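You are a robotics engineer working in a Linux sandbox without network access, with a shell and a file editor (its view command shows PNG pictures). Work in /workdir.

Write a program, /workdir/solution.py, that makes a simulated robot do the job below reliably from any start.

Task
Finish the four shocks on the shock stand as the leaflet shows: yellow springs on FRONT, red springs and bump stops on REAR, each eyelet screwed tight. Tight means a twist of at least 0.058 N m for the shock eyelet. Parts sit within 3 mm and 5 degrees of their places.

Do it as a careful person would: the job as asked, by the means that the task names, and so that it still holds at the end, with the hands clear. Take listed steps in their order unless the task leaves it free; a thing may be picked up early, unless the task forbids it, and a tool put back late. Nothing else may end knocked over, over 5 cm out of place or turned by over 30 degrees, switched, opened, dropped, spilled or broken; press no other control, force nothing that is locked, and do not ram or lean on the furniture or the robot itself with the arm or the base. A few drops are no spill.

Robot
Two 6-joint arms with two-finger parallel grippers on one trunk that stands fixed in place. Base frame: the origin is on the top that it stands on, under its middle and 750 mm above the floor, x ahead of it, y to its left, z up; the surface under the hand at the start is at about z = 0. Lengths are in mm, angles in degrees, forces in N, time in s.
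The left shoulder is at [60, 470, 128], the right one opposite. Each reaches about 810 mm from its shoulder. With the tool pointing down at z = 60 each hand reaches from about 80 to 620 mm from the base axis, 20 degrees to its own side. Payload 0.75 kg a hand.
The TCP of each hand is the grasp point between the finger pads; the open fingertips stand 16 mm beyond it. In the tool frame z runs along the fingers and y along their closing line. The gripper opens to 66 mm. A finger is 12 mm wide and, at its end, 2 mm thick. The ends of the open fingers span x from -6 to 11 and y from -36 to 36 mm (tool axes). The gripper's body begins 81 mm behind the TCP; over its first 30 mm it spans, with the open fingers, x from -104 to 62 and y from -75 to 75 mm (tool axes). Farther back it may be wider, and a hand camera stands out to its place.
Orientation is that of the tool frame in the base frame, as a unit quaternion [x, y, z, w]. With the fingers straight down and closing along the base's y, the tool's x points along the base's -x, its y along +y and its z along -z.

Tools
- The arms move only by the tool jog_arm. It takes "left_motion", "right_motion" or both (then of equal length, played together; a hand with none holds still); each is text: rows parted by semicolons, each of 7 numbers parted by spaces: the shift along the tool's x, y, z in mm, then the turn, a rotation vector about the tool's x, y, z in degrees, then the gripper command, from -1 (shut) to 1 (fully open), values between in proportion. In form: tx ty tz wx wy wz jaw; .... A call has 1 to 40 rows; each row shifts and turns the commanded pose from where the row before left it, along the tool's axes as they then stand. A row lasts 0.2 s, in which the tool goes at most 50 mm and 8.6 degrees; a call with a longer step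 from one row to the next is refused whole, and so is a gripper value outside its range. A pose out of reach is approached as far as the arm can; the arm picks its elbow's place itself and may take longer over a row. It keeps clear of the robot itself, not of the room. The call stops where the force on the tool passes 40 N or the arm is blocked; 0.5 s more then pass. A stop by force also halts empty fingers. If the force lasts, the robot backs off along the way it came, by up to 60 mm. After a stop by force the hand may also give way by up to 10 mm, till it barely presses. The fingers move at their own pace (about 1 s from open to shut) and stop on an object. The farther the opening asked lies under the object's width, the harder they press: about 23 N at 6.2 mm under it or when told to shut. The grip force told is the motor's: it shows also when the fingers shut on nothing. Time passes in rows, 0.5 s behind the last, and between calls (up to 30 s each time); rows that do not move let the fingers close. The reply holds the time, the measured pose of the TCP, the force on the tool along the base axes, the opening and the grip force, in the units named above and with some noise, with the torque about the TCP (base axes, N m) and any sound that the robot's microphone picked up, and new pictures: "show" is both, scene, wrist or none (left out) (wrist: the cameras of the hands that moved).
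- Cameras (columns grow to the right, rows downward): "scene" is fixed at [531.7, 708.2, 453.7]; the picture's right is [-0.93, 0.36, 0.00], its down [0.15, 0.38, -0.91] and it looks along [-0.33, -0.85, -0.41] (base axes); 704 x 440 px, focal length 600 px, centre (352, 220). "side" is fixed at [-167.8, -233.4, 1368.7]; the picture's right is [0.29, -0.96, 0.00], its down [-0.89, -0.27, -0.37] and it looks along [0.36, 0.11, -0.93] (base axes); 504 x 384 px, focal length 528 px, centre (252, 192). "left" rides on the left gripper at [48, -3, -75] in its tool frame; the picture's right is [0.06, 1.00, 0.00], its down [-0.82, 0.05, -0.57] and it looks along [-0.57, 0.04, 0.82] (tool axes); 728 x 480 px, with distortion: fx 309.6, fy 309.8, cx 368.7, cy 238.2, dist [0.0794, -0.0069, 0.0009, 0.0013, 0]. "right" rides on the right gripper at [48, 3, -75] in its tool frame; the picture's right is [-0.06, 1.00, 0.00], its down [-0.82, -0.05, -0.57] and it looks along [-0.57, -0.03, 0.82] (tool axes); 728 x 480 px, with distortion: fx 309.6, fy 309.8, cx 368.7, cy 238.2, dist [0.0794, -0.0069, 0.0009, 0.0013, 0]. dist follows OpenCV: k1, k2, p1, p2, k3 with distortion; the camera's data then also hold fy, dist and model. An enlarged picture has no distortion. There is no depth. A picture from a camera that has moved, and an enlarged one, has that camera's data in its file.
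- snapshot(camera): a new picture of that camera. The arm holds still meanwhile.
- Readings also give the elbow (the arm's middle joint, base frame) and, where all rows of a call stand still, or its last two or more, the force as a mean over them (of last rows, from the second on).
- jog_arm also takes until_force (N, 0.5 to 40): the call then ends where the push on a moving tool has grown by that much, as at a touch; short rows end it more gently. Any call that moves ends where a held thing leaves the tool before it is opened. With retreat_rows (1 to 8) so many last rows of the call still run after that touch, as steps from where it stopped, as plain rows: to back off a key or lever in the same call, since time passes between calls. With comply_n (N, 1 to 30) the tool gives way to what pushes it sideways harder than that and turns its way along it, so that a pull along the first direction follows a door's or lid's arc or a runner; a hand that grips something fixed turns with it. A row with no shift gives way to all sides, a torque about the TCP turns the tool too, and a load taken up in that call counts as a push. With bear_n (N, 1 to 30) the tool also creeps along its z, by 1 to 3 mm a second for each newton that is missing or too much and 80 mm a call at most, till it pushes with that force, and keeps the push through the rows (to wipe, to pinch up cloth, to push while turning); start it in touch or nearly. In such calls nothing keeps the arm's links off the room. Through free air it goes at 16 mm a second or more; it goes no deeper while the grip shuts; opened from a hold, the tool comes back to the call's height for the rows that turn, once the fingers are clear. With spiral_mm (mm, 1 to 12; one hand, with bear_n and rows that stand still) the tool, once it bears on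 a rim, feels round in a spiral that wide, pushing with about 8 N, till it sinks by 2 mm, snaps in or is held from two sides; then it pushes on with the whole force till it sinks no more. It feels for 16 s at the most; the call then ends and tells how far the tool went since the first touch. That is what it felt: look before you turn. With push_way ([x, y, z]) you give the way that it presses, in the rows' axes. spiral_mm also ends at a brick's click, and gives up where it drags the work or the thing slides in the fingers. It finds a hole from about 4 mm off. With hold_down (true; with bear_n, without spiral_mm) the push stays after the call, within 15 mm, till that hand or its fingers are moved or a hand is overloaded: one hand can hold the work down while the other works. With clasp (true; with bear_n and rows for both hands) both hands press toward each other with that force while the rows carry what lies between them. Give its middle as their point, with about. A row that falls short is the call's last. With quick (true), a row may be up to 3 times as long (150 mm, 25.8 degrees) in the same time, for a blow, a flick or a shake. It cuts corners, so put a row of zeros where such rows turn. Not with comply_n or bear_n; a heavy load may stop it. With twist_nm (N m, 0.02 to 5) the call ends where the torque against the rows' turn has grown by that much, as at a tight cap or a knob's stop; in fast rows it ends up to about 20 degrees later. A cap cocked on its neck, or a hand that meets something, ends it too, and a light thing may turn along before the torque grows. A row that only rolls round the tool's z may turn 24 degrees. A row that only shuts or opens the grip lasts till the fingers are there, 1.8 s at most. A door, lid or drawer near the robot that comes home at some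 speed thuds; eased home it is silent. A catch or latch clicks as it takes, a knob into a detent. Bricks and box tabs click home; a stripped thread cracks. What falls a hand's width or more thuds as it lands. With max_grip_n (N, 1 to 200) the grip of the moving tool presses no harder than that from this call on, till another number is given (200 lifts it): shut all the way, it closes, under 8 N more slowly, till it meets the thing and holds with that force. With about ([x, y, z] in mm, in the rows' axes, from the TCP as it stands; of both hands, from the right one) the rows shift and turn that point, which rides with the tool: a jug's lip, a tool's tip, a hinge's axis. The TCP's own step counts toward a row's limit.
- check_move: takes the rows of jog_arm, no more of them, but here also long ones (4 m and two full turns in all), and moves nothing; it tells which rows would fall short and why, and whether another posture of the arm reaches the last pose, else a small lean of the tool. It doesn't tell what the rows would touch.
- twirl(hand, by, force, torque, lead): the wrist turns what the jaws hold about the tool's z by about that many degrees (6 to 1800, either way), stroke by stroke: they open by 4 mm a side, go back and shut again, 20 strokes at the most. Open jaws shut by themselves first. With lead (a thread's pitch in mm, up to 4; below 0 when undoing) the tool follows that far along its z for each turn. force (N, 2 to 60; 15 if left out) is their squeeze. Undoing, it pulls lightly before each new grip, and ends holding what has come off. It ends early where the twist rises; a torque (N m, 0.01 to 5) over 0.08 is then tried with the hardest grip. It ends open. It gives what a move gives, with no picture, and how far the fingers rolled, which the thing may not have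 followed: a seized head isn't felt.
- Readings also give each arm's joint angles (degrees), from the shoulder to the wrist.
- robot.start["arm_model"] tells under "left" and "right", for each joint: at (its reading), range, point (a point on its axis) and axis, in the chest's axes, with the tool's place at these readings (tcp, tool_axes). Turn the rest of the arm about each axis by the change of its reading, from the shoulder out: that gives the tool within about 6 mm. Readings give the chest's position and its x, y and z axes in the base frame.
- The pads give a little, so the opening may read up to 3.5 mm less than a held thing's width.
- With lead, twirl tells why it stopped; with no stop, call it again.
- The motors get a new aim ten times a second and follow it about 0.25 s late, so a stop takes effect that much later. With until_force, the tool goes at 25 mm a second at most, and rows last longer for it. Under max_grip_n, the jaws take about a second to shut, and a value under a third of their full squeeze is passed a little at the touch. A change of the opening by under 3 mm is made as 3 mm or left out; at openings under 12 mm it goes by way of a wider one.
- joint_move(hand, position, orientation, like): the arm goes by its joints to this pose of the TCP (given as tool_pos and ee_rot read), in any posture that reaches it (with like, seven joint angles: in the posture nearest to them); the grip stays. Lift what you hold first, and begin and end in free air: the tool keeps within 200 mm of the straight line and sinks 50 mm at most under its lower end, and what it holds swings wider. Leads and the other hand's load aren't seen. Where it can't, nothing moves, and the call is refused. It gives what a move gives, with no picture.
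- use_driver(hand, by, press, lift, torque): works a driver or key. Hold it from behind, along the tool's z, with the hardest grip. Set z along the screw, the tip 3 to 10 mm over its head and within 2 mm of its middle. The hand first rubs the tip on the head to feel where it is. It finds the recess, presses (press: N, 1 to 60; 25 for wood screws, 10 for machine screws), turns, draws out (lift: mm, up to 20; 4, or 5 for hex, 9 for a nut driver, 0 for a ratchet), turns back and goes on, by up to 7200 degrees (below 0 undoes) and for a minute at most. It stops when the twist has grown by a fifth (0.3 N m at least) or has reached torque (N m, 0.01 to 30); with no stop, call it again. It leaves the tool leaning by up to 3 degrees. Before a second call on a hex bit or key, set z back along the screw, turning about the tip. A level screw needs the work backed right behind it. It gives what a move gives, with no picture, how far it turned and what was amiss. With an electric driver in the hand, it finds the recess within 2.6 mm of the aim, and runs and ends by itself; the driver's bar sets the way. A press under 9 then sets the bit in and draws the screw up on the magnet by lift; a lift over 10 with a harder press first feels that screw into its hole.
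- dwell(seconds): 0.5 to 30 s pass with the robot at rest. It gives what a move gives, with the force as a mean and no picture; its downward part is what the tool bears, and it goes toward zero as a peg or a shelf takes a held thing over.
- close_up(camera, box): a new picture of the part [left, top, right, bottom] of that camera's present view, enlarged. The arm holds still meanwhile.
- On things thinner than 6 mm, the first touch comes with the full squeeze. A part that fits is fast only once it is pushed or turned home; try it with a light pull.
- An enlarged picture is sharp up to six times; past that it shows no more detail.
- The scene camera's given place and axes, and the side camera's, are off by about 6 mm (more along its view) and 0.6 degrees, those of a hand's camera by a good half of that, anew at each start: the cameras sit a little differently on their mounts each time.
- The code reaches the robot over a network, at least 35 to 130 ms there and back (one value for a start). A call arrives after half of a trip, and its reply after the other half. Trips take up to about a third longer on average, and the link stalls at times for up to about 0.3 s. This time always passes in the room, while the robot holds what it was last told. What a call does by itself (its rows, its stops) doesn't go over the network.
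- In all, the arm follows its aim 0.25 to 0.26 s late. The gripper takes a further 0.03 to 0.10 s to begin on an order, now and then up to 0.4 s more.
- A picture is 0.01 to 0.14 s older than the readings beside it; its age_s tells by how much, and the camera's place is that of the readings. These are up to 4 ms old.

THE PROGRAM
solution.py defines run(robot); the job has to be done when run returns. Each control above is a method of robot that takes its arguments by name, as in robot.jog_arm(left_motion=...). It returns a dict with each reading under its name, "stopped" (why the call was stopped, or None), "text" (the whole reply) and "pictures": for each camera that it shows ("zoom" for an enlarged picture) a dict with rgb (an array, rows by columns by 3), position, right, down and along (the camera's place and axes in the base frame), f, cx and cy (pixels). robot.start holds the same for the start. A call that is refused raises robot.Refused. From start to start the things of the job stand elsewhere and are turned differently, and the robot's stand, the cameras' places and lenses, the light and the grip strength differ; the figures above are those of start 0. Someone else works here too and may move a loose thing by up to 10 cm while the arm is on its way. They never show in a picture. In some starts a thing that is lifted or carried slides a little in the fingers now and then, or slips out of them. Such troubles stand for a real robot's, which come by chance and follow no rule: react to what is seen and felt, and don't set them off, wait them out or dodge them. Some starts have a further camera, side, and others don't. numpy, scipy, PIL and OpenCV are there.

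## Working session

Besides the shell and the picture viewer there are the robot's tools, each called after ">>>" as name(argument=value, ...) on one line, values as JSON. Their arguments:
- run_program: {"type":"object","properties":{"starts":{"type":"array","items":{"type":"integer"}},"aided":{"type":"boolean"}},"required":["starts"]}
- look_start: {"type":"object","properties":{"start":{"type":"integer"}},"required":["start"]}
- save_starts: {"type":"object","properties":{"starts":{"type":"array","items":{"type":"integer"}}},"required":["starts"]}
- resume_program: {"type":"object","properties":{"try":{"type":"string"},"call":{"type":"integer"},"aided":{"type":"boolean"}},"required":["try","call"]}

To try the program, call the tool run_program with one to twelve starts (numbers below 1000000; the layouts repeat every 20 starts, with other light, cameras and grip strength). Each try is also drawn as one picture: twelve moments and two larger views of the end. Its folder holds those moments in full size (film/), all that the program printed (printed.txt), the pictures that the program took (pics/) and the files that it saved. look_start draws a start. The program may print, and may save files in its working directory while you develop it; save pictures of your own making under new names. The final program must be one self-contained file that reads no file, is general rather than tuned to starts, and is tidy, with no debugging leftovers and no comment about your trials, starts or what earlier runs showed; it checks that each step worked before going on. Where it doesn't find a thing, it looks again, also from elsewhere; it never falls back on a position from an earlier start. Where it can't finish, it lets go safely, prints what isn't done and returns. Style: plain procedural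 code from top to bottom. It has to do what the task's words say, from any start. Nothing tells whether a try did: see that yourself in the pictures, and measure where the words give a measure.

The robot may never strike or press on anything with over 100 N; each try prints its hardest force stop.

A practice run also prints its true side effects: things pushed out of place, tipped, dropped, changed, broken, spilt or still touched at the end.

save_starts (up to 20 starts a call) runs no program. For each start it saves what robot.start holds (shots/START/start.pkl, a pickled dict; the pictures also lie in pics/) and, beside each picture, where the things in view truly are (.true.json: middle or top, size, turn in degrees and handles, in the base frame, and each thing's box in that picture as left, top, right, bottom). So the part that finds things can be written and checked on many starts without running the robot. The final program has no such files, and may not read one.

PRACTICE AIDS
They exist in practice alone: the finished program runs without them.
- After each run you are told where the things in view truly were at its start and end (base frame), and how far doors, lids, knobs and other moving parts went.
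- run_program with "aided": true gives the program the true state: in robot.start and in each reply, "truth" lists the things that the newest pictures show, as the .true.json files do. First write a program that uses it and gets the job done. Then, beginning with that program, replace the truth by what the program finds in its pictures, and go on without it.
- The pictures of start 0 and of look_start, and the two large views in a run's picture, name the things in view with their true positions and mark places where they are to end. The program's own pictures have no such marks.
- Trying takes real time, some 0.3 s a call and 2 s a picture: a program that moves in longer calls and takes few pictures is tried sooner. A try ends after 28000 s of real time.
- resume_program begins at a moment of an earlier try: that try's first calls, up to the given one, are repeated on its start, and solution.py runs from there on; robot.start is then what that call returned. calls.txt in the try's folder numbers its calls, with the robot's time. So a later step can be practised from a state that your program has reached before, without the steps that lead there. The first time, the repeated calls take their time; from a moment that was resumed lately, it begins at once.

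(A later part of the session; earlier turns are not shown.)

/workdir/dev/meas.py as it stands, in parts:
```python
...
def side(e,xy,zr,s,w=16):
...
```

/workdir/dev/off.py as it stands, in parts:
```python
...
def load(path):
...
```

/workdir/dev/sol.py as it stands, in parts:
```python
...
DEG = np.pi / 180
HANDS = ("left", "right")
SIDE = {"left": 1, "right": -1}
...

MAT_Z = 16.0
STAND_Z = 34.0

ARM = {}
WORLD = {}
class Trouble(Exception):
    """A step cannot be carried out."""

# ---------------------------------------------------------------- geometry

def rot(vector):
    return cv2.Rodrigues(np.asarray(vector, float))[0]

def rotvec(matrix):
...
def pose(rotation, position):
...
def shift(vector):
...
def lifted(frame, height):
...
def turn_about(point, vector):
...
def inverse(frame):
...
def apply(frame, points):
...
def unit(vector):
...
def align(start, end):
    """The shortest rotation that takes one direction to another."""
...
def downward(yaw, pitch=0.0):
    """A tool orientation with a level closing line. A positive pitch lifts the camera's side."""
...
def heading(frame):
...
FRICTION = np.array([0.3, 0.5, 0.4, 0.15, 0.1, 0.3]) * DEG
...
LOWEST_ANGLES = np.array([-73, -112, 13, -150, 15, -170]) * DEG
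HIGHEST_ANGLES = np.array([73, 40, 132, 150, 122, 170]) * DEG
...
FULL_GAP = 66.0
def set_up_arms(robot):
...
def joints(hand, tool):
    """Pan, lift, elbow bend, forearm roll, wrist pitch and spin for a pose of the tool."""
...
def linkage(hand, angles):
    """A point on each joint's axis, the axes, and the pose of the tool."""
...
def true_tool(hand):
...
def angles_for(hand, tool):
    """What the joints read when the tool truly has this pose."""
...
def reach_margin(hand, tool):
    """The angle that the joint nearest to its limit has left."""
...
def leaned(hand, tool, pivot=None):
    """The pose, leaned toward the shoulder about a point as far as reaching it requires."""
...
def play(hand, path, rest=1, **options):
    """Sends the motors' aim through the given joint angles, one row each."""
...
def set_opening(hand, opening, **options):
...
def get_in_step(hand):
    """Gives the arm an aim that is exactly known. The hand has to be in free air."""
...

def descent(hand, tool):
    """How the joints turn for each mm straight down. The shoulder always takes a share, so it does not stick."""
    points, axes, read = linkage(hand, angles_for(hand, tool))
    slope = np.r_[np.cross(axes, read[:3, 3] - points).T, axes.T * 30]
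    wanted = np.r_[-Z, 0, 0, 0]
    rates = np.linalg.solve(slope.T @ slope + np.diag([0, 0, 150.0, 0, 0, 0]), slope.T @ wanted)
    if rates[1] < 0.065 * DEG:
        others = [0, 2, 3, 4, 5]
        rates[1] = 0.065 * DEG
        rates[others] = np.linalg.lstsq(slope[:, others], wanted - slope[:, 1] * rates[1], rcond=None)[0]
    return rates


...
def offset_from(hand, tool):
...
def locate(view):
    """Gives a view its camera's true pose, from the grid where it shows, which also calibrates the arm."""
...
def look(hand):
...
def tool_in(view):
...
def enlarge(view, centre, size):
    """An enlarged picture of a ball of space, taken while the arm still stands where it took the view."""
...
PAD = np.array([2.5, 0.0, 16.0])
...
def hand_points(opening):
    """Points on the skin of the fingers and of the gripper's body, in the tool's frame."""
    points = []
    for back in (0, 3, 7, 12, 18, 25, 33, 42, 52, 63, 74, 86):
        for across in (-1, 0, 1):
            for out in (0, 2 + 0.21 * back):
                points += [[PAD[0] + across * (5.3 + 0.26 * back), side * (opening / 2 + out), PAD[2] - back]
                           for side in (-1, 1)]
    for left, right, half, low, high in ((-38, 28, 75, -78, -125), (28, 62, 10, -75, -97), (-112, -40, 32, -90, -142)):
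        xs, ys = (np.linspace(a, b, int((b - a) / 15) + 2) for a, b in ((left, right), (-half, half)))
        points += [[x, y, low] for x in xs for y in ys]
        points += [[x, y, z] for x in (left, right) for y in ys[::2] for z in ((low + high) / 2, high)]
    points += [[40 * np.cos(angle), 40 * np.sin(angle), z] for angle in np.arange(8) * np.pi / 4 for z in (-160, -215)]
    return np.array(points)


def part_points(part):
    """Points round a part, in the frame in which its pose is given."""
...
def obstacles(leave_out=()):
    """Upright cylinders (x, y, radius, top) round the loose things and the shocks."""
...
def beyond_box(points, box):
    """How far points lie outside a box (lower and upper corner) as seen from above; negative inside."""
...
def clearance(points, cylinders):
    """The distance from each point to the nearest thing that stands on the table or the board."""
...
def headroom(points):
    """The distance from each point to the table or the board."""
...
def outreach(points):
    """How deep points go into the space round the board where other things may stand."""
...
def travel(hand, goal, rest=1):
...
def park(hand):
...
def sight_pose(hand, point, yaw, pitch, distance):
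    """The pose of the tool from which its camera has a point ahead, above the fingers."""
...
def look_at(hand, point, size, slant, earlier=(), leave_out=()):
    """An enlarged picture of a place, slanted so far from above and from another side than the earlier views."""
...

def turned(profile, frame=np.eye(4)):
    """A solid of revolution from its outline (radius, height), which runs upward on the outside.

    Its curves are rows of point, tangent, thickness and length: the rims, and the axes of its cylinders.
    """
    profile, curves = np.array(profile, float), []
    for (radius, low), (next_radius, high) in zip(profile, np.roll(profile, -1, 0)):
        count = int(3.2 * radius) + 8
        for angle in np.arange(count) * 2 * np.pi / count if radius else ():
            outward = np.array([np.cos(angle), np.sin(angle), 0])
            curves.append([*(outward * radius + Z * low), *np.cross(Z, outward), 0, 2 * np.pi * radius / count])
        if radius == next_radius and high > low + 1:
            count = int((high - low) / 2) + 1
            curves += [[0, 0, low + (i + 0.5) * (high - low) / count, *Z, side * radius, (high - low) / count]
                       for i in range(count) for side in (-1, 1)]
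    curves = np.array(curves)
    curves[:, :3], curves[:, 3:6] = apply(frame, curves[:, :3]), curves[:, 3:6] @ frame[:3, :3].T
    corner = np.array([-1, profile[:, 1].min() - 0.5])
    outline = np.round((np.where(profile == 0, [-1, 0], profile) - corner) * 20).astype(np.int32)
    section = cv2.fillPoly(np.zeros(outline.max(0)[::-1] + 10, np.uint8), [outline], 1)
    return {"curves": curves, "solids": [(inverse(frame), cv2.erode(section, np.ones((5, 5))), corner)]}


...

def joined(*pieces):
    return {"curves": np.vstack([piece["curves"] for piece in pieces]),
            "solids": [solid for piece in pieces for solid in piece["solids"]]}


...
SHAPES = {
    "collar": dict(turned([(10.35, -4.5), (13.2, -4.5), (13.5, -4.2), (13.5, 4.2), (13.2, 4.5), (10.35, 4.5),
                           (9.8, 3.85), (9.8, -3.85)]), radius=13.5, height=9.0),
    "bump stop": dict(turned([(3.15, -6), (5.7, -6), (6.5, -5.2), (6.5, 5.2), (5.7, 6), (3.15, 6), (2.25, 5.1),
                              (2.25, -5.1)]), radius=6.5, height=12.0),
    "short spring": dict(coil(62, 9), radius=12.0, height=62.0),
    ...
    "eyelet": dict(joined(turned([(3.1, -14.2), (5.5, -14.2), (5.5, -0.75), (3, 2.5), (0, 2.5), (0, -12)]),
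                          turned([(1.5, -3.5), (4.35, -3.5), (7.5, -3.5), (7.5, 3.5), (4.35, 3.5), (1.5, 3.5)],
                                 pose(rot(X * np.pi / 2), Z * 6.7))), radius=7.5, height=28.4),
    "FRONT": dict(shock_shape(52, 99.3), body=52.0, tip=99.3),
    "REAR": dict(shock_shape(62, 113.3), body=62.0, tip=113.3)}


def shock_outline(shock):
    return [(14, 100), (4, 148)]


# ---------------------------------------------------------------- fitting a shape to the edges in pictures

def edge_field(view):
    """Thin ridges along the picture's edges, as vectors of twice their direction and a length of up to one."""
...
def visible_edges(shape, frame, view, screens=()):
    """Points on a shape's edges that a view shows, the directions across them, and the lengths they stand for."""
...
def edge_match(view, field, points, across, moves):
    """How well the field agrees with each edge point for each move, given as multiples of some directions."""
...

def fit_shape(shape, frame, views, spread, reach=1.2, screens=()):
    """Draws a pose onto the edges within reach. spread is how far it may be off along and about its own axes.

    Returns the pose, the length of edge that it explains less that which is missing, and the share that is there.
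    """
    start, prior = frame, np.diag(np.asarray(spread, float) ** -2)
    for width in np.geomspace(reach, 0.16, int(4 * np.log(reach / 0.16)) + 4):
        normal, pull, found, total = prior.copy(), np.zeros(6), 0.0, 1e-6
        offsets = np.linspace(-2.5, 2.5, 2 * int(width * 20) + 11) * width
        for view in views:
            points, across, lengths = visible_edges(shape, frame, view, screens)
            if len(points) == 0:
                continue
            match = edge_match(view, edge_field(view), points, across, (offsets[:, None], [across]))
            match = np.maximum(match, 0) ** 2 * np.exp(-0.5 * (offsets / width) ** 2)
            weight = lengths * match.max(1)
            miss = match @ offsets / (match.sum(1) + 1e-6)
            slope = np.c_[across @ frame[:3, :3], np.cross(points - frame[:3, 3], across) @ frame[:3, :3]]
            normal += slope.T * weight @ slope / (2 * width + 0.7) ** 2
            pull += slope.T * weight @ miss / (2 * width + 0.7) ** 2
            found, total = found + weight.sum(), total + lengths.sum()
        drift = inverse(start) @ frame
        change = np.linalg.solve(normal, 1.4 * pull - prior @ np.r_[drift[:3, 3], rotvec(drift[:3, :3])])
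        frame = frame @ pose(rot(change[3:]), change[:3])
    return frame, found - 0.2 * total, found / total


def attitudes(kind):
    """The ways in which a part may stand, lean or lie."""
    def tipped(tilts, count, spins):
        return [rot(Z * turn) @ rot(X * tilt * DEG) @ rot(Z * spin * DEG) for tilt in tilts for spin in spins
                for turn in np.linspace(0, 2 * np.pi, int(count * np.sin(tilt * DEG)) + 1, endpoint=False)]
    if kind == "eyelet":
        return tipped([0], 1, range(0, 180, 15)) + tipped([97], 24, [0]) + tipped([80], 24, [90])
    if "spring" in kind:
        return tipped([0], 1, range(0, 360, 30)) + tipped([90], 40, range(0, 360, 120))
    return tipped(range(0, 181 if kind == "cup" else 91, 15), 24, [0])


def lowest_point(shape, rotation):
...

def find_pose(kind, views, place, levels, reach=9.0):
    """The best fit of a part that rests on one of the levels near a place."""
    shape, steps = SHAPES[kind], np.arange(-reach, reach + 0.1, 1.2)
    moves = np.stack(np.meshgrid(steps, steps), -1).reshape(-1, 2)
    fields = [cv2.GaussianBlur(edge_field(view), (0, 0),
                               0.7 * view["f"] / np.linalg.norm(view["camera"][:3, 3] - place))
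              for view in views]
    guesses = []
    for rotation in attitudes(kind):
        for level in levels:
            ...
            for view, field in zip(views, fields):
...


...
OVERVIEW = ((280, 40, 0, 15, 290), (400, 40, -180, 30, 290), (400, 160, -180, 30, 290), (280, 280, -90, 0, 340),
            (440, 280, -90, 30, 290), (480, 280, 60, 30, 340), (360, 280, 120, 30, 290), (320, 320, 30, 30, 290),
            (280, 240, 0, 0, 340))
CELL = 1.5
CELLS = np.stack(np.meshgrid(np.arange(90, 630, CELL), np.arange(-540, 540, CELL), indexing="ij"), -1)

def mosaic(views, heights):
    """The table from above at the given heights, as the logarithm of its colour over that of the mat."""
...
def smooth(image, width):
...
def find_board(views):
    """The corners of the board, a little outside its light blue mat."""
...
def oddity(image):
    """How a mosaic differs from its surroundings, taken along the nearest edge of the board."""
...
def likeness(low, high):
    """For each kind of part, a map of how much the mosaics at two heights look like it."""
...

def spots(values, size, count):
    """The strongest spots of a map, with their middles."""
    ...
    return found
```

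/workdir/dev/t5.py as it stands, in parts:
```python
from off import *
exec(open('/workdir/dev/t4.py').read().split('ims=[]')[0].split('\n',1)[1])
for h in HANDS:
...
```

```bash
cd /workdir && python3 - <<'E'
import re
# ---- p1
s=open('src/p1_arm.py').read()
a=s.index('def descent'); 
s=s[:a]+'''def offset_from(hand, goal, tip):
    """How far a point that rides with the tool is from where a pose puts it."""
    return apply(true_tool(hand), tip) - apply(goal, tip)


def hover(hand, goal, tip, tolerance, passes=5):
    """Comes down on a pose in free air, with a run-up in every joint so that friction leaves the same lag each time.

    This is repeated until the tip is near enough, and teaches how the arm lags there.
    """
    arm = ARM[hand]
    angles = angles_for(hand, goal)
    way = angles - angles_for(hand, leaned(hand, lifted(goal, 10), apply(lifted(goal, 10), tip)))
    signs = np.where(np.abs(way) > 0.3 * DEG, np.sign(way), 1)
    signs[1] = 1
    extra = signs * np.maximum(1.3 * DEG - way * signs, 0)
    for count in range(passes):
        end = angles - arm["sag"] - arm["bias"] + FRICTION * signs
        play(hand, [end - way - extra * share for share in (1, 1, 0.6)]
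             + [end - (way + 0.4 * extra) * share for share in (0.8, 0.55, 0.3, 0.1, 0)])
        arm["bias"] = arm["bias"] + (joints(hand, arm["read"]) - angles) / (arm["passes"] + 1.3)
        arm["passes"] = min(arm["passes"] + 1, 2)
        offset = offset_from(hand, goal, tip)
        note("hover", offset)  #D
        if np.hypot(*offset[:2]) < tolerance * (1 + 0.15 * count) and abs(offset[2]) < 3.0:
            return


def nudge(hand, goal, tip, free=True):
    """A short straight move. Joints that would hardly turn stay stuck, and the others make up for them."""
    arm = ARM[hand]
    now = joints(hand, arm["read"])
    points, axes, tool = linkage(hand, now)
    slope = np.r_[np.cross(axes, apply(tool, tip) - points).T, axes.T * 60] * np.c_[[1, 1, 0.6, 1, 1, 1]]
    wanted = angles_for(hand, goal) - now
    moving = np.abs(wanted) > STICKING
    change = np.zeros(6)
    change[moving] = np.linalg.lstsq(slope[:, moving], slope @ wanted, rcond=None)[0]
    start = now - arm["sag"] - arm["bias"] + FRICTION * np.clip(change / (0.1 * DEG), -1, 1)
    count = int(np.linalg.norm(offset_from(hand, goal, tip)) / 4) + 2
    play(hand, [start + change * (i + 1) / count for i in range(count)])
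    if free:
        arm["bias"] = arm["bias"] + 0.3 * (np.abs(change) > 0.15 * DEG) * (joints(hand, arm["read"]) - now - change)
    note("nudge", offset_from(hand, goal, tip), change / DEG, (joints(hand, arm["read"]) - now - change) / DEG, arm["force"], arm["gap"])  #D
    return offset_from(hand, goal, tip)


def slide(hand, goal, tip, free=True):
    """Goes straight up or down to a pose, unless it is held up. Returns how far from it the tip ends."""
    height = offset_from(hand, goal, tip)[2]
    for rise in np.linspace(height, 0, int(abs(height) / 16) + 2)[1:]:
        step = leaned(hand, lifted(goal, rise), apply(lifted(goal, rise), tip))
        if nudge(hand, step, tip, free)[2] * np.sign(height) > 6:
            break
    return offset_from(hand, goal, tip)
'''
s=s.replace('''SAG = ''','''STICKING = np.array([0.35, 0.3, 0.2, -1, -1, 0.4]) * DEG
SAG = ''',1)
open('src/p1_arm.py','w').write(s)
# ---- p0
s=open('src/p0_head.py').read()
s=s.replace('''

# ---------------------------------------------------------------- geometry''','''

def note(*a): pass  #D


# ---------------------------------------------------------------- geometry''',1)
s+='''

def tilt_of(frame):
    return np.arccos(np.clip(frame[2, 2], -1, 1))
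'''
open('src/p0_head.py','w').write(s)
# ---- p3
s=open('src/p3_room.py').read()
s=s.replace('int((b - a) / 15) + 2) for a, b','int((b - a) / 8) + 2) for a, b').replace('for y in ys[::2] for z','for y in ys[::3] for z')
open('src/p3_room.py','w').write(s)
# ---- p4
s=open('src/p4_shapes.py').read()
s=s.replace('def turned(profile, frame=np.eye(4)):','def turned(profile):')
s=s.replace('''    curves = np.array(curves)
    curves[:, :3], curves[:, 3:6] = apply(frame, curves[:, :3]), curves[:, 3:6] @ frame[:3, :3].T
''','')
s=s.replace('''{"curves": curves, "solids": [(inverse(frame), cv2.erode''','''{"curves": np.array(curves), "solids": [(np.eye(4), cv2.erode''')
s=s.replace('''def joined(''','''def placed(shape, frame):
    curves = shape["curves"]
    return {"curves": np.c_[apply(frame, curves[:, :3]), curves[:, 3:6] @ frame[:3, :3].T, curves[:, 6:]],
            "solids": [(local @ inverse(frame), section, corner) for local, section, corner in shape["solids"]]}


def joined(''')
s=s.replace('''                          turned([(1.5, -3.5), (4.35, -3.5), (7.5, -3.5), (7.5, 3.5), (4.35, 3.5), (1.5, 3.5)],
                                 pose(''','''                          placed(turned([(1.5, -3.5), (4.35, -3.5), (7.5, -3.5), (7.5, 3.5), (4.35, 3.5), (1.5, 3.5)]),
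                                 pose(''')
s=s.replace('body=52.0, tip=99.3)','body=52.0, tip=99.3, spring="short spring")').replace('body=62.0, tip=113.3)','body=62.0, tip=113.3, spring="long spring")')
a=s.index('def shock_outline'); b=s.index('# ---------------------------------------------------------------- fitting')
s=s[:a]+'''def seat_level(kind, shock):
    """The height of a part's underside when it is in its place on a shock."""
    shape = SHAPES[shock["kind"]]
    spring_top = 21 + SHAPES[shape["spring"]]["height"]
    return STAND_Z + {"collar": 12, "bump stop": shape["body"] + 6, shape["spring"]: 21, "cup": spring_top - 3.5,
                      "eyelet": spring_top + 8.7}[kind]


def tip_level(shock):
    return STAND_Z + SHAPES[shock["kind"]]["tip"]


def entry_level(kind, shock):
    """The height of a part's underside where its close fit on the shock begins."""
    return STAND_Z + SHAPES[shock["kind"]]["body"] if kind == "collar" or "spring" in kind else tip_level(shock)


def shock_outline(shock):
    """Radius and top of cylinders that enclose a shock as it now is."""
    return [(12.0, STAND_Z + 12), (9.5, STAND_Z + SHAPES[shock["kind"]]["body"] + 6), (5.0, tip_level(shock))] + [
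        (SHAPES[kind]["radius"], level + SHAPES[kind]["height"]) for kind, level in shock["parts"].items()]


def stand_shape():
    """The four shocks with the plain round parts that they carry, in the stand's frame."""
    pieces = []
    for shock in WORLD["shocks"]:
        pieces.append(placed(SHAPES[shock["kind"]], shift(Y * shock["along"])))
        pieces += [placed(SHAPES[kind], shift([0, shock["along"], level + SHAPES[kind]["height"] / 2 - STAND_Z]))
                   for kind, level in shock["parts"].items() if kind in ("collar", "bump stop", "cup")]
    return joined(*pieces)


'''+s[b:]
s=s.replace('''def fit_shape(shape, frame, views, spread, reach=1.2, screens=()):
    """Draws a pose onto the edges within reach. spread is how far it may be off along and about its own axes.
''','''def fit_shape(shape, frame, views, spread, axes=np.eye(3), screens=()):
    """Draws a pose onto the edges near it. spread is how far it may be off along and about the axes (mm, degrees).
''')
s=s.replace('''    start, prior = frame, np.diag(np.asarray(spread, float) ** -2)
    for width in np.geomspace(reach, 0.16, int(4 * np.log(reach / 0.16)) + 4):''','''    start, own = frame, np.kron(np.eye(2), frame[:3, :3].T @ axes)
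    prior = own * (np.repeat([1, DEG], 3) * spread) ** -2 @ own.T
    for width in np.geomspace(1.2, 0.16, 12):''')
a=s.index('def find_pose')
s=s[:a]+'''def find_pose(kind, views, place, levels, reach):
    """The best fit of a part that rests on one of the levels near a place."""
    shape = SHAPES[kind]
    frames = [pose(rotation, [*place[:2], level - lowest_point(shape, rotation)])
              for rotation in attitudes(kind) for level in levels]
    return search(shape, frames, views, [X * reach, Y * reach], [5, 5, 5, 30, 30, 30])
'''
s=s.replace('''def attitudes(''','''def search(shape, frames, views, spans, spread, axes=np.eye(3), screens=()):
    """Tries poses at all shifts up to plus and minus the spans, and fits those that match the edges best."""
    counts = [int(np.linalg.norm(span) / 1.2) for span in spans]
    moves = 1.2 * np.stack(np.meshgrid(*[np.arange(-count, count + 1) for count in counts]), -1).reshape(-1, len(spans))
    directions, guesses = unit(np.array(spans)), []
    fields = [cv2.GaussianBlur(edge_field(view), (0, 0),
                               0.7 * view["f"] / np.linalg.norm(view["camera"][:3, 3] - frames[0][:3, 3]))
              for view in views]
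    for frame in frames:
        scores = np.zeros(len(moves))
        for view, field in zip(views, fields):
            points, across, lengths = visible_edges(shape, frame, view, screens)
            if len(points):
                scores += lengths @ edge_match(view, field, points, across, (moves, directions)) / lengths.sum() ** 0.6
        guesses.append((scores.max(), shift(moves[scores.argmax()] @ directions) @ frame))
    guesses.sort(key=lambda guess: -guess[0])
    return max((fit_shape(shape, frame, views, spread, axes, screens) for _, frame in guesses[:6]),
               key=lambda fit: fit[1])


def attitudes(''')
open('src/p4_shapes.py','w').write(s)
# ---- p5
s=open('src/p5_survey.py').read()
a=s.index('def spots')
s=s[:a]+'''def distance_map(place):
    return np.linalg.norm(CELLS - place[:2], axis=2)


def strongest_spot(values, size):
    """The height and the middle of the strongest spot of a map, which is then wiped off it."""
    top = np.unravel_index(values.argmax(), values.shape)
    strength, distance = values[top], distance_map(CELLS[top])
    weight = np.maximum(values - 0.6 * strength, 0) * (distance < size) + 1e-12
    values[distance < size + 4] = 0
    return strength, np.tensordot(weight, CELLS) / weight.sum()


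def place_stand(frame):
    corners = apply(frame, [[x, y, 0] for x in (-36, 36) for y in (-120, 120)])[:, :2]
    WORLD.update({"stand frame": frame, "stand": (corners.min(0), corners.max(0))})
    for shock in WORLD["shocks"]:
        shock["foot"] = apply(frame, Y * shock["along"])


def fit_stand(views, reach, screens=()):
    """Corrects the stand's pose by the edges of its shocks. Returns whether they were there."""
    frames = [WORLD["stand frame"] @ pose(rot(Z * turn), [0, 0, 0])
              for turn in np.linspace(-1, 1, 2 * int(reach / 6) + 3)[1:-1] * reach / 3 * DEG]
    frame, score, share = search(stand_shape(), frames, views, [X * reach, Y * reach], [3, 3, 0.1, 0.1, 0.1, 0.7],
                                 screens=screens)
    note("stand", frame[:3, 3] - WORLD["stand frame"][:3, 3], rotvec(frame[:3, :3]) / DEG, score, share)  #D
    if share > 0.16:
        place_stand(pose(rot(Z * heading(frame)), [*frame[:2, 3], STAND_Z]))
    return share > 0.16


def find_stand(views):
    """Finds the row of blue caps, takes the end with the red label for REAR, and looks closely at both ends."""
    image = mosaic(views, STAND_Z + 8)
    blue = smooth(np.clip(image[..., 2] - image[..., 0], 0, 0.6), 5) * (beyond_box(CELLS, WORLD["board"]) < 0)
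    best = (-1.0, None)
    for turn in np.arange(-90, 90, 1.5) * DEG:
        steps = np.round(np.outer(SHOCK_PLACES, rot(Z * turn)[:2, 1]) / CELL).astype(int)
        row = sum(np.sqrt(np.abs(np.roll(blue, step, (0, 1)))) for step in steps)
        if row.max() > best[0]:
            best = (row.max(), pose(rot(Z * turn), [*CELLS.reshape(-1, 2)[row.argmax()], STAND_Z]))
    local = (CELLS - best[1][:2, 3]) @ best[1][:2, :2]
    redness = (image[..., 0] - 2 * image[..., 1] + image[..., 2]) * (np.abs(local) < [32, 110]).all(2)
    WORLD["shocks"] = WORLD["shocks"] or [{"kind": "REAR" if along < 0 else "FRONT", "along": along, "parts": {}}
                                          for along in SHOCK_PLACES]
    place_stand(best[1] @ pose(rot(Z * np.pi * (np.sum(redness * local[..., 1]) > 0)), [0, 0, 0]))
    hand, close = WORLD["working"], []
    for shock in WORLD["shocks"][1:3]:
        close.append(look_at(hand, shock["foot"] + Z * 50, 190, 35 * DEG, close, WORLD["shocks"]))
    if not fit_stand(close, 10):
        raise Trouble("the shock stand is not to be seen")
    WORLD["stand found"] = True


def ground_level(places):
    return np.where(beyond_box(places, WORLD["stand"]) < -6, STAND_Z,
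                    np.where(beyond_box(places, WORLD["board"]) < 0, MAT_Z, 0))


def guess_part(kind):
    """Adds the likeliest place left on the maps to the list of loose parts."""
    shape = SHAPES[kind]
    strength, place = strongest_spot(WORLD["maps"][kind], shape["radius"] + shape["height"] / 4 + 7)
    for values in WORLD["maps"].values():
        values[distance_map(place) < shape["radius"] + 14] *= 0.3
    WORLD["parts"].append({"kind": kind, "pose": shift([*place, ground_level(place) + shape["height"] / 2]),
                           "strength": strength})


def missing(kind):
    return [shock for shock in WORLD["shocks"] if kind in PARTS_OF[shock["kind"]] and kind not in shock["parts"]]


def take_overview():
    """Pictures of the whole board from both hands, from somewhat other places each time."""
    views, turn = [], (0, 18, -18)[WORLD["surveys"] % 3]
    WORLD["surveys"] += 1
    for hand in HANDS[::-1] if WORLD["working"] == "right" else HANDS:
        for x, y, yaw, pitch, distance in OVERVIEW:
            tool = leaned(hand, sight_pose(hand, np.array([x + turn, y * SIDE[hand], MAT_Z]),
                                           (yaw + turn) * SIDE[hand] * DEG, pitch * DEG, distance))
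            if turn == 0 or reach_margin(hand, tool) > 0:
                travel(hand, tool, rest=3)
                views.append(look(hand))
    return [view if len(view["mat"]) else locate(view) for view in views]


def survey():
    """Finds the board and the stand, the likely places of the loose parts, and what else stands on the mat."""
    views = take_overview()
    dump("views%d.pkl" % WORLD["surveys"], (state(), views))  #D
    if not WORLD["stand found"]:
        WORLD["board"] = find_board(views)
        find_stand(views)
    low, high = (mosaic(views, ground_level(CELLS) + height) for height in (6, 24))
    off_board, off_stand = beyond_box(CELLS, WORLD["board"]), beyond_box(CELLS, WORLD["stand"])
    likely = (1 + (np.maximum(off_board - 45, 0) / 25) ** 2) ** -0.7 * np.where(off_stand > 6, 1, 0.15)
    for shock in WORLD["shocks"]:
        likely[distance_map(shock["foot"]) < 18] = 0
    WORLD.update(parts=[], lumps=[], fresh=True,
                 maps={kind: values * likely for kind, values in likeness(low, high).items()})
    for kind, place in WORLD["searched"]:
        WORLD["maps"][kind][distance_map(place) < 18] *= 0.3
    for kind in WORLD["maps"]:
        for _ in missing(kind):
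            guess_part(kind)
    marks = smooth(np.clip(np.abs(oddity(low)).max(2) - 0.08, 0, 0.1), 4) * (off_board < -12) * (off_stand > 15)
    for part in WORLD["parts"]:
        marks[distance_map(part["pose"][:3, 3]) < SHAPES[part["kind"]]["radius"] + 6] = 0
    while marks.max() > 0.06:
        WORLD["lumps"].append([*strongest_spot(marks, 12)[1], 11.0, PEG_TOP])


def examine(part):
    """Looks closely at a part from two sides and fits its pose. Returns whether it is there."""
    kind, place, views = part["kind"], part["pose"][:3, 3], []
    hand = WORLD["working"] if WORLD["working"] and abs(place[1]) < 60 else "left" if place[1] > 0 else "right"
    for slant in (12 * DEG, 35 * DEG):
        views.append(look_at(hand, place, 70 + 0.7 * SHAPES[kind]["height"], slant, views, [part]))
    levels = np.unique(ground_level(place[:2] + [[0, 0], [20, 0], [-20, 0], [0, 20], [0, -20]]))
    for reach in (8, 20):
        frame, score, share = find_pose(kind, views, place, levels, reach)
        if share > 0.33:
            break
    note("examine", kind, place, frame[:3, 3], tilt_of(frame) / DEG, score, share)  #D
    keep("examine", dict(part), views, frame)  #D
    if share < 0.2 or score < 12:
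        return False
    if kind not in ("cup", "eyelet") and frame[2, 2] < 0:
        frame = frame @ HALF_TURN
    if abs(frame[2, 2]) > np.cos(4 * DEG):
        frame[:3, :3] = align(frame[:3, 2], Z * np.sign(frame[2, 2])) @ frame[:3, :3]
    part["pose"] = frame
    room = SHAPES[kind]["radius"] + 12
    WORLD["lumps"] = [lump for lump in WORLD["lumps"] if np.linalg.norm(lump[:2] - frame[:2, 3]) > room]
    return True


def forget(part):
    WORLD["parts"] = [other for other in WORLD["parts"] if other is not part]


def find_part(kind):
    """The rightmost loose part of a kind, freshly examined. Where it is not there, looks elsewhere and again."""
    misses = 0
    for _ in range(24):
        parts = [part for part in WORLD["parts"] if part["kind"] == kind]
        if parts:
            part = min(parts, key=lambda part: part["pose"][1, 3] - 1000 * (part["strength"] == np.inf))
            if examine(part):
                return part
            forget(part)
            WORLD["searched"].append((kind, part["pose"][:3, 3]))
            misses += 1
        if WORLD["fresh"] and misses % 6 < 5 or parts and part["strength"] < 0.6 and misses < 3:
            guess_part(kind)
        else:
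            survey()
    raise Trouble("a %s is not to be found" % kind)
'''
s=s.replace('''CELL = 1.5
''','''SHOCK_PLACES = (-84.0, -28.0, 28.0, 84.0)
PEG_TOP = MAT_Z + 28
CELL = 1.5
''')
open('src/p5_survey.py','w').write(s)
s=open('src/p0_head.py').read()
s=s.replace('''
MAT_Z = 16.0''','''HALF_TURN = np.diag([-1.0, 1.0, -1.0, 1.0])

STEPS = ("collar", "bump stop", "short spring", "long spring", "cup", "eyelet")
PARTS_OF = {"FRONT": ("collar", "short spring", "cup", "eyelet"),
            "REAR": ("collar", "bump stop", "long spring", "cup", "eyelet")}
MAT_Z = 16.0''')
s=s.replace("def note(*a): pass  #D","def note(*a): pass  #D\ndef keep(*a): pass  #D\ndef dump(*a): pass  #D\ndef state(*a): pass  #D")
open('src/p0_head.py','w').write(s)
E
cat > src/p6_plans.py <<'E'
# ---------------------------------------------------------------- choosing grips and places

YAWS = np.arange(24) * 15 * DEG
LOWEST_PITCH, HIGHEST_PITCH = -57 * DEG, 43 * DEG
PLAY = 12.0
DETOUR = 3.0


def stands(part):
    return tilt_of(part["pose"]) < (20 if part["kind"] == "eyelet" else 8) * DEG


def hold_on(part):
    """The width at which a part is taken, and the stretch of its axis that the pads are to cover."""
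    kind, shape = part["kind"], SHAPES[part["kind"]]
    if kind == "eyelet":
        return (7.0, 4.5, 14.0) if stands(part) else (11.0, -13.0, -4.0)
    if "spring" in kind:
        return 2 * shape["radius"], shape["height"] / 2 - 22, shape["height"] / 2
    return 2 * shape["radius"], -2.0 if kind == "cup" else 0.5 - shape["height"] / 2, shape["height"] / 2 - 0.5


def pitch_of(tool):
    return np.arctan2(tool[2, 0], -tool[2, 2])


def effort(hand, tool, rise, points, cylinders):
    """How awkward it is to come down to a pose from a height above it. Infinite where it cannot be done."""
    angles = np.array([angles_for(hand, tool), angles_for(hand, leaned(hand, lifted(tool, rise)))])
    margin = min(np.min(angles - LOWEST_ANGLES), np.min(HIGHEST_ANGLES - angles))
    if margin < 0:
        return np.inf
    cloud = apply(tool, points)
    room = min(clearance(cloud, cylinders).min(), headroom(cloud[points[:, 2] < -20]).min())
    if room < 2.5:
        return np.inf
    return 5 / room + 8 / (margin / DEG + 4) + outreach(cloud) / 12 + 0.1 * abs(angles[0, 5])


def grip_pose(part, yaw, pitch):
    """The pose in which the pads cover the most of a part and stay off the ground, and the share that they cover."""
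    width, low, high = hold_on(part)
    line = apply(part["pose"], np.outer(np.linspace(low, high, 12), Z))
    rotation, best = downward(yaw, pitch), (-1.0, None)
    tips = np.array([PAD + [x, y, -back] for back, half in ((0, 5.1), (8, 7.2)) for x in (-half, half)
                     for y in (-width / 2 - 6, width / 2 + 6)]) @ rotation.T
    depth = np.ptp(line @ rotation[:, 2]) / 2 + (0 if stands(part) and abs(pitch) < 0.1 else 1.5)
    for aside in (0, -2, 2, -4, 4):
        place = line.mean(0) - rotation @ (PAD + [aside, 0, -depth])
        while headroom(tips + place).min() < 1.6:
            place = place + 0.5 * Z
        local = (line - place) @ rotation - PAD
        inside = np.minimum(-local[:, 2], 4.5 - 0.2 * local[:, 2] - np.abs(local[:, 0]))
        cover = np.clip(inside + 0.5, 0, 2).mean() / 2 - 0.015 * abs(aside)
        if cover > best[0]:
            best = cover, pose(rotation, place)
    return best


def grips(hand, part):
    """For each angle between fingers and part, the best way to take it: effort and pose of the tool."""
    frame = part["pose"]
    if part["kind"] == "eyelet" and stands(part):
        yaws, pitches = heading(frame) + np.array([0, np.pi]), (0, -10, -20)
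    elif stands(part):
        yaws, pitches = YAWS, (0, -10, -20, -30)
    else:
        yaws = YAWS if frame[2, 2] < -0.99 else np.arctan2(frame[1, 2], frame[0, 2]) + np.array([0, np.pi])
        pitches = (-56, -52, -44, -36, -27, -18, -9, 0, 9, 18, 27, 34, 38, 42)
    points, cylinders, best = hand_points(hold_on(part)[0] + PLAY), obstacles([part]), {}
    for pitch in np.array(pitches) * DEG:
        for yaw in yaws:
            cover, tool = grip_pose(part, yaw, pitch)
            if cover < 0.15:
                continue
            cost = effort(hand, tool, 35, points, cylinders) + 0.25 / cover + 0.5 * abs(pitch)
            slant = round(np.arctan2(*(frame[:3, 2] @ tool[:3, :3])[[0, 2]]) / (4 * DEG))
            if cost < best.get(slant, (np.inf,))[0]:
                best[slant] = cost, tool
    return list(best.values())


def as_held(part, tool):
    """The part in the tool's frame, once the fingers have closed on it."""
    frame = inverse(tool) @ part["pose"]
    if part["kind"] in ("collar", "bump stop") and frame[2, 2] > 0:
        frame = frame @ HALF_TURN
    rotation = align(frame[:3, 2], unit(frame[:3, 2] * [1, 0, 1])) @ frame[:3, :3]
    return {"kind": part["kind"], "pose": pose(rotation, frame[:3, 3] * [1, 0, 1]), "width": hold_on(part)[0]}


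def underside(held):
    return apply(held["pose"], -Z * SHAPES[held["kind"]]["height"] / 2)


def placing(held, yaw, tilt, place):
    """The pose of the tool that tips the held part so far about the closing line and rests it on a place."""
    level = downward(yaw)
    rotation = align(level @ held["pose"][:3, 2], rot(level[:, 1] * tilt) @ Z) @ level
    height = -lowest_point(SHAPES[held["kind"]], rotation @ held["pose"][:3, :3])
    return pose(rotation, place + Z * height - rotation @ held["pose"][:3, 3])


def on_shock(hand, held, shock, yaw, level):
    """The pose of the tool that has the held part on a shock's axis with its underside at a level."""
    place = np.r_[shock["foot"][:2], level]
    return leaned(hand, placing(held, yaw, 0.0, place), place)


def plan_mounting(hand, held, shock):
    """The effort of putting the held part on a shock, the yaw for it, and the level at which to let go."""
    kind, best = held["kind"], (np.inf, None, None)
    yaws, seat = YAWS, seat_level(kind, shock)
    if kind == "eyelet":
        ring = heading(placing(held, 0.0, 0.0, np.zeros(3)) @ held["pose"])
        yaws, seat = heading(WORLD["stand frame"]) - ring + RING_LEAD + np.array([-0.5, 0.5]) * np.pi, seat + 3
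    pitch = pitch_of(placing(held, 0.0, 0.0, np.zeros(3)))
    if not -34 * DEG < pitch < 14 * DEG:
        return best
    points, cylinders = hand_points(held["width"] + 5), obstacles()
    for yaw in yaws:
        lean = tilt_of(on_shock(hand, held, shock, yaw, tip_level(shock) + 8) @ held["pose"])
        if lean > (5.5 if kind == "eyelet" else 1) * DEG:
            continue
        for level in np.arange(seat, max(seat, min(seat + 26, entry_level(kind, shock) - 14)) + 0.1, 2):
            cost = effort(hand, on_shock(hand, held, shock, yaw, level), tip_level(shock) + 20 - level, points, cylinders)
            best = min(best, (cost + (level - seat) / 15 + 0.2 * lean / DEG, yaw, level), key=lambda plan: plan[0])
            if cost < 1.2:
                break
    return best


def free_spots(hands):
    """A few places on the mat with room round them, where these hands work well."""
    places = CELLS[::10, ::10].reshape(-1, 2)
    places = places[beyond_box(places, WORLD["board"]) < -30]
    cylinders = obstacles()
    room = np.minimum((np.linalg.norm(places[:, None] - cylinders[:, :2], axis=2) - cylinders[:, 2]).min(1),
                      beyond_box(places, WORLD["stand"]))
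    reach = np.max([np.abs(np.linalg.norm(places - ARM[hand]["shoulder"][:2], axis=1) - 380) for hand in hands], 0)
    costs, spots = 60 / np.clip(room, 1, 90) + (reach / 130) ** 2 + 100 * (room < 28), []
    while len(spots) < 5 and costs.min() < 100:
        spots.append((costs.min() / 2, np.r_[places[costs.argmin()], MAT_Z]))
        costs[np.linalg.norm(places - spots[-1][1][:2], axis=1) < 40] = np.inf
    return spots


def plan_setting_down(hand, held, spots):
    """The effort of putting the held part on the mat so that it is better to take, with place, yaw and tilt.

    It is stood upright if the hand can be pitched that far, and else laid on its side.
    """
    best, lying = (np.inf, None, None, None), (97 if held["kind"] == "eyelet" else 90) * DEG
    points, cylinders = hand_points(held["width"] + PLAY), obstacles()
    for tilts in (np.array([0, 4, -4, 8, -8]) * DEG, np.array([1, -1, 0.95, -0.95]) * lying):
        pitches = [pitch_of(placing(held, 0.0, tilt, np.zeros(3))) for tilt in tilts]
        tilts = [tilt for tilt, pitch in zip(tilts, pitches) if LOWEST_PITCH < pitch < HIGHEST_PITCH]
        for tilt in tilts[:2]:
            for spot_cost, spot in spots:
                for yaw in YAWS[::2]:
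                    tool = placing(held, yaw, tilt, spot)
                    cost = effort(hand, tool, 35, points, cylinders) + spot_cost
                    if abs(tilt) < 1:
                        cost += 6 * abs(tilt)
                    elif cost + DETOUR < best[0]:
                        part = {"kind": held["kind"], "pose": tool @ held["pose"]}
                        cost += DETOUR + min(effort(hand, grip_pose(part, yaw + turn, pitch * DEG)[1], 35, points, cylinders)
                                             for turn, pitch in ((np.pi * (tilt < 0), 40), (np.pi * (tilt > 0), -52)))
                    best = min(best, (cost, spot, yaw, tilt), key=lambda plan: plan[0])
        if best[0] < np.inf:
            break
    return best


def hand_beside(shock):
    return "left" if shock["foot"][1] > 0 else "right"


def choose_grip(part, shock):
    """The hand and the pose of its tool that bring a part to a shock, or nearer to it, with the least effort."""
    choices = [(cost + 0.2 * (hand != WORLD["working"]), hand, tool) for hand in HANDS for cost, tool in grips(hand, part)]
    choices.sort(key=lambda choice: choice[0])
    best = (np.inf, None, None)
    for cost, hand, tool in choices:
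        if cost < best[0]:
            best = min(best, (cost + plan_mounting(hand, as_held(part, tool), shock)[0], hand, tool), key=lambda plan: plan[0])
    for cost, hand, tool in choices:
        if cost + DETOUR < best[0] and not (stands(part) and hand == hand_beside(shock) and best[0] < np.inf):
            cost += DETOUR + plan_setting_down(hand, as_held(part, tool), free_spots((hand, hand_beside(shock))))[0]
            best = min(best, (cost, hand, tool), key=lambda plan: plan[0])
    if best[1] is None:
        raise Trouble("no hand can take the %s where it lies" % part["kind"])
    note("grip", best[1], best[0], heading(best[2]) / DEG, pitch_of(best[2]) / DEG)  #D
    return best[1:]
E
cat > src/p7_work.py <<'E'
# ---------------------------------------------------------------- handling the parts

RING_LEAD = 0.0 * DEG


def holds_something(hand):
    return ARM[hand]["opening"] == 0 and ARM[hand]["gap"] > 2.5


def let_go(hand):
    """Opens the fingers a little and draws them straight up off the part."""
    arm = ARM[hand]
    set_opening(hand, min(arm["held"]["width"] + PLAY, FULL_GAP))
    arm["held"] = None
    slide(hand, lifted(true_tool(hand), 15), PAD)


def pick(hand, part, grip):
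    arm, shape, centre = ARM[hand], SHAPES[part["kind"]], part["pose"][:3, 3]
    width = hold_on(part)[0]
    rise = part_points(part)[:, 2].max() + 4 - apply(grip, hand_points(width))[:, 2].min()
    arm["opening"] = width + PLAY
    travel(hand, lifted(grip, rise + 12), rest=3)
    view = enlarge(look(hand), centre, 45 + 0.7 * shape["height"])
    frame, score, share = fit_shape(shape, part["pose"], [view], [0.7, 0.7, 0.3, 1, 1, 2])
    note("last look", frame[:3, 3] - centre, score, share, len(view["mat"]) if "mat" in view else "")  #D
    keep("last", dict(part), [view], frame)  #D
    if share < 0.15:
        raise Trouble("the %s is no longer where it was" % part["kind"])
    grip = shift((frame[:3, 3] - centre) * [1, 1, 0]) @ grip
    part["pose"] = shift((frame[:3, 3] - centre) * [1, 1, 0]) @ part["pose"]
    hover(hand, lifted(grip, rise), PAD, 1.2, 3)
    offset = slide(hand, grip, PAD)
    for _ in range(2):
        if abs(offset[2]) > 1.3:
            offset = nudge(hand, grip, PAD, False)
    if offset[2] > 3:
        raise Trouble("the fingers did not get down round the %s" % part["kind"])
    WORLD["fresh"] = False
    set_opening(hand, 0.0, max_grip_n=200)
    note("shut", offset_from(hand, grip, PAD), arm["gap"])  #D
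    if not holds_something(hand):
        raise Trouble("the fingers closed without the %s" % part["kind"])
    arm["held"] = as_held(part, true_tool(hand))
    forget(part)
    if stands(part) and part["kind"] not in ("collar", "cup") and part["strength"] < np.inf:
        WORLD["lumps"].append([*centre[:2], 0.85 * shape["radius"], min(PEG_TOP, MAT_Z + 0.8 * shape["height"])])
    slide(hand, lifted(grip, 30 if "spring" in part["kind"] else 14), PAD)


def check_held(hand, view):
    """Measures how the part really sits between the fingers."""
    held, tool = ARM[hand]["held"], tool_in(view)
    shape, expected, axes = SHAPES[held["kind"]], tool @ held["pose"], tool[:3, :3]
    near = fit_shape(shape, expected, [view], [0.8, 0.8, 0.8, 1, 2.5, 3], axes)
    frames = [tool @ turn_about(PAD - 5 * Z, Y * turn * DEG) @ held["pose"] for turn in range(-48, 49, 6)]
    far = search(shape, frames, [view], [axes[:, 0] * 8, axes[:, 2] * 12], [3, 0.8, 3, 1.5, 10, 10], axes)
    frame, score, share = far if far[1] > near[1] + 0.15 * abs(near[1]) + 3 else near
    note("held", (inverse(tool) @ frame)[:3, 3] - held["pose"][:3, 3], rotvec(axes.T @ frame[:3, :3] @ expected[:3, :3].T @ axes) / DEG, near[1:], far[1:])  #D
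    keep("held", dict(held), [view], frame)  #D
    if share < 0.13 or not holds_something(hand):
        raise Trouble("the %s is not between the fingers as it should be" % held["kind"])
    held["pose"] = inverse(tool) @ frame
    return np.arccos(min(frame[:3, 2] @ expected[:3, 2], 1))


def set_down(hand, shock):
    """Puts the held part on the mat, to be taken anew."""
    held = ARM[hand]["held"]
    for _ in range(3):
        cost, spot, yaw, tilt = plan_setting_down(hand, held, free_spots((hand, hand_beside(shock))))
        if spot is None:
            raise Trouble("there is no place to put the %s down" % held["kind"])
        note("set down", spot, yaw / DEG, tilt / DEG, pitch_of(placing(held, yaw, tilt, spot)) / DEG, cost)  #D
        travel(hand, placing(held, yaw, tilt, spot + Z * 25), rest=3)
        view = look(hand)
        size = 45 + SHAPES[held["kind"]]["height"]
        if check_held(hand, enlarge(view, apply(tool_in(view), held["pose"][:3, 3]), size)) < 3 * DEG:
            break
    goal, tip = placing(held, yaw, tilt, spot), underside(held)
    hover(hand, lifted(goal, 10), tip, 3.0, 2)
    height = slide(hand, goal, tip, False)[2]
    for _ in range(2):
        if height > 0.6:
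            height = nudge(hand, lifted(goal, -0.8), tip, False)[2] - 0.8
    WORLD["parts"].append({"kind": held["kind"], "pose": goal @ held["pose"], "strength": np.inf})
    let_go(hand)


def mount(hand, shock):
    """Puts the held part on a shock. Returns False, still holding it, if that cannot be done with this grip."""
    held = ARM[hand]["held"]
    kind, above = held["kind"], tip_level(shock) + 4
    for _ in range(6):
        cost, yaw, release = plan_mounting(hand, held, shock)
        if yaw is None:
            return False
        note("mount", kind, shock["along"], yaw / DEG, release - seat_level(kind, shock), cost)  #D
        travel(hand, on_shock(hand, held, shock, yaw, above + 12), rest=3)
        view = enlarge(look(hand), np.r_[shock["foot"][:2], above + SHAPES[kind]["height"] / 2 - 12], 110)
        turned_by = check_held(hand, view)
        if not fit_stand([view], 5, [(SHAPES[kind], tool_in(view) @ held["pose"])]):
            WORLD["stand found"] = False
            raise Trouble("the shock is no longer where it was")
        if turned_by > 4 * DEG:
            continue
        tip, entry = underside(held), entry_level(kind, shock)
        hover(hand, on_shock(hand, held, shock, yaw, above), tip, 0.8)
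        if entry < above - 10:
            slide(hand, on_shock(hand, held, shock, yaw, entry + 4), tip)
        inside = max(entry - 7, release)
        if slide(hand, on_shock(hand, held, shock, yaw, inside), tip, False)[2] < entry - inside - 2:
            if release < inside:
                slide(hand, on_shock(hand, held, shock, yaw, release), tip, False)
            let_go(hand)
            return True
        note("blocked")  #D
        slide(hand, on_shock(hand, held, shock, yaw, above + 4), tip, False)
    return False


def level_on_shock(kind, shock, views):
    """The pose of a part on a shock's axis as some views show it, or None."""
    shape, seat = SHAPES[kind], seat_level(kind, shock)
    spins = range(0, 180, 15) if kind == "eyelet" else range(0, 360, 45) if "spring" in kind else [0]
    frames = [pose(rot(Z * spin * DEG), [*shock["foot"][:2], level + shape["height"] / 2])
              for level in np.arange(seat + 3, entry_level(kind, shock) + 6, 10) for spin in spins]
    frame, score, share = search(shape, frames, views, [Z * 6], [0.4, 0.4, 3, 2, 2, 20],
                                 screens=[(stand_shape(), WORLD["stand frame"])])
    note("on shock", frame[:3, 3] - [*shock["foot"][:2], seat + shape["height"] / 2], rotvec(frame[:3, :3]) / DEG, score, share)  #D
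    keep("seat", {"kind": kind}, views, frame)  #D
    return frame if share > 0.18 else None


def inspect(hand, kind, shock):
    """Looks at a shock from one side, and if in doubt from another, for the part just put on."""
    views, seat, height = [], seat_level(kind, shock), SHAPES[kind]["height"]
    for _ in range(2):
        middle = np.r_[shock["foot"][:2], (seat + entry_level(kind, shock) + height) / 2]
        views.append(look_at(hand, middle, 120, 42 * DEG, views, [shock]))
        fit_stand(views, 5)
        frame = level_on_shock(kind, shock, views)
        if frame is not None and frame[2, 3] - height / 2 < seat + (5 if kind == "eyelet" else 2):
            break
    return frame


def bring_part(kind, shock):
    """One round of taking a part and bringing it onto a shock, or onto the mat on its way there."""
    part = find_part(kind)
    hand, grip = choose_grip(part, shock)
    pick(hand, part, grip)
    if not mount(hand, shock):
        set_down(hand, shock)
        return
    shock["parts"][kind] = entry_level(kind, shock)
    outline = shock["parts"].pop(kind)
    frame = inspect(hand, kind, shock)
    if frame is not None:
        shock["parts"][kind] = frame[2, 3] - SHAPES[kind]["height"] / 2
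E
cat > src/p8_run.py <<'E'
# ---------------------------------------------------------------- the job

def set_up(robot):
    set_up_arms(robot)
    unknown = (np.array([200.0, -400.0]), np.array([500.0, 400.0]))
    WORLD.update({"robot": robot, "board": unknown, "stand": unknown, "stand found": False, "shocks": [], "parts": [],
                  "lumps": [[350.0, 0.0, 250.0, 150.0]], "searched": [], "surveys": 0, "working": None})
    for hand in HANDS:
        get_in_step(hand)
        park(hand)
E
cat > build.py <<'E'
import sys,glob,re
parts=sorted(glob.glob('/workdir/src/p*.py'))
s='\n\n'.join(open(p).read().rstrip('\n')+'\n' for p in parts)
open('/workdir/dev/sol.py','w').write(s)
if sys.argv[1:]==['final']:
    s=re.sub(r'\n{4,}','\n\n\n',''.join(l for l in s.splitlines(True) if not l.rstrip().endswith('#D')))
else:
    for t in sys.argv[1:]: s+='\n\n'+open('/workdir/dev/'+t+'.py').read()
open('/workdir/solution.py','w').write(s)
E
cat > dev/hooks.py <<'E'
import pickle as _pk, time as _tm, os, traceback
np.set_printoptions(precision=2, suppress=True, linewidth=200, sign=' ', floatmode='fixed')
def dump(name,obj): _pk.dump(obj,open(name,'wb'))
def state(): return {'ARM':ARM,'WORLD':{k:v for k,v in WORLD.items() if k!='robot'}}
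def start_no(): return int(os.getcwd().split('start')[-1].split('_')[0])
def restore(robot,path):
    x=_pk.load(open('/workdir/runs/'+path,'rb')); ARM.update(x[0]['ARM']); WORLD.update(x[0]['WORLD']); WORLD['robot']=robot; return x[1:]
def brief(r): return ' | '.join(l for l in r['text'].split('\n') if not l.startswith(('left','chest','right','clock')))
_T0=_tm.time(); CALLS=[0,0.0]; KEPT=[0]
def _f(x): return '%.2f'%x if isinstance(x,(float,np.floating)) else '('+' '.join(map(_f,x))+')' if isinstance(x,tuple) else str(x)
def note(*a):
    with open('log.txt','a') as f: f.write('%4d %4.0f %s\n'%(CALLS[0],_tm.time()-_T0,' '.join(map(_f,a))))
def keep(tag,part,views,frame):
    KEPT[0]+=1; os.makedirs('kept',exist_ok=True)
    vs=[{k:(cv2.imencode('.jpg',v[k],[1,96])[1] if k=='rgb' else v[k]) for k in v if k not in('edges','mat')} for v in views]
    dump('kept/%04d_%s.pkl'%(CALLS[0],tag),(part,vs,frame,{h:{k:ARM[h][k] for k in('mount','errors')} for h in HANDS},{k:WORLD.get(k) for k in('shocks','stand frame','board')}))
class Spy:
    def __init__(s,r,n=0): s.r=r; s.Refused=r.Refused; s.start=r.start; s.last=None; CALLS[0]=n
    def __getattr__(s,n):
        def f(**k):
            CALLS[0]+=1; r=getattr(s.r,n)(**k); s.last=r
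            if r.get('stopped') or r.get('sound'): note('!!',n,brief(r)[:300])
            return r
        return f
def checkpoint(name): note('== checkpoint',name); dump('%s.pkl'%name,(state(),CALLS[0]))
def resume(robot,path):
    n,=restore(robot,path); WORLD['robot']=Spy(robot,n)
E
cat > dev/r1.py <<'E'
def run(robot):
    set_up(Spy(robot)); survey(); checkpoint('survey')
    for p in WORLD['parts']: note(p['kind'],p['pose'][:3,3],p['strength'])
    note(np.array(WORLD['lumps']))
    try:
        for kind in STEPS[:5]:
            for shock in sorted(missing(kind),key=lambda s:s['foot'][1]):
                for i in range(4):
                    if kind not in shock['parts']: bring_part(kind,shock)
                checkpoint('%s%d'%(kind.replace(' ',''),shock['along']))
    except Exception: note(traceback.format_exc()); checkpoint('fail')
E
python3 build.py hooks r1; python3 -m pyflakes solution.py 2>&1 | head; python3 -c "import solution"
```

```text
python3.13: No module named pyflakes
```

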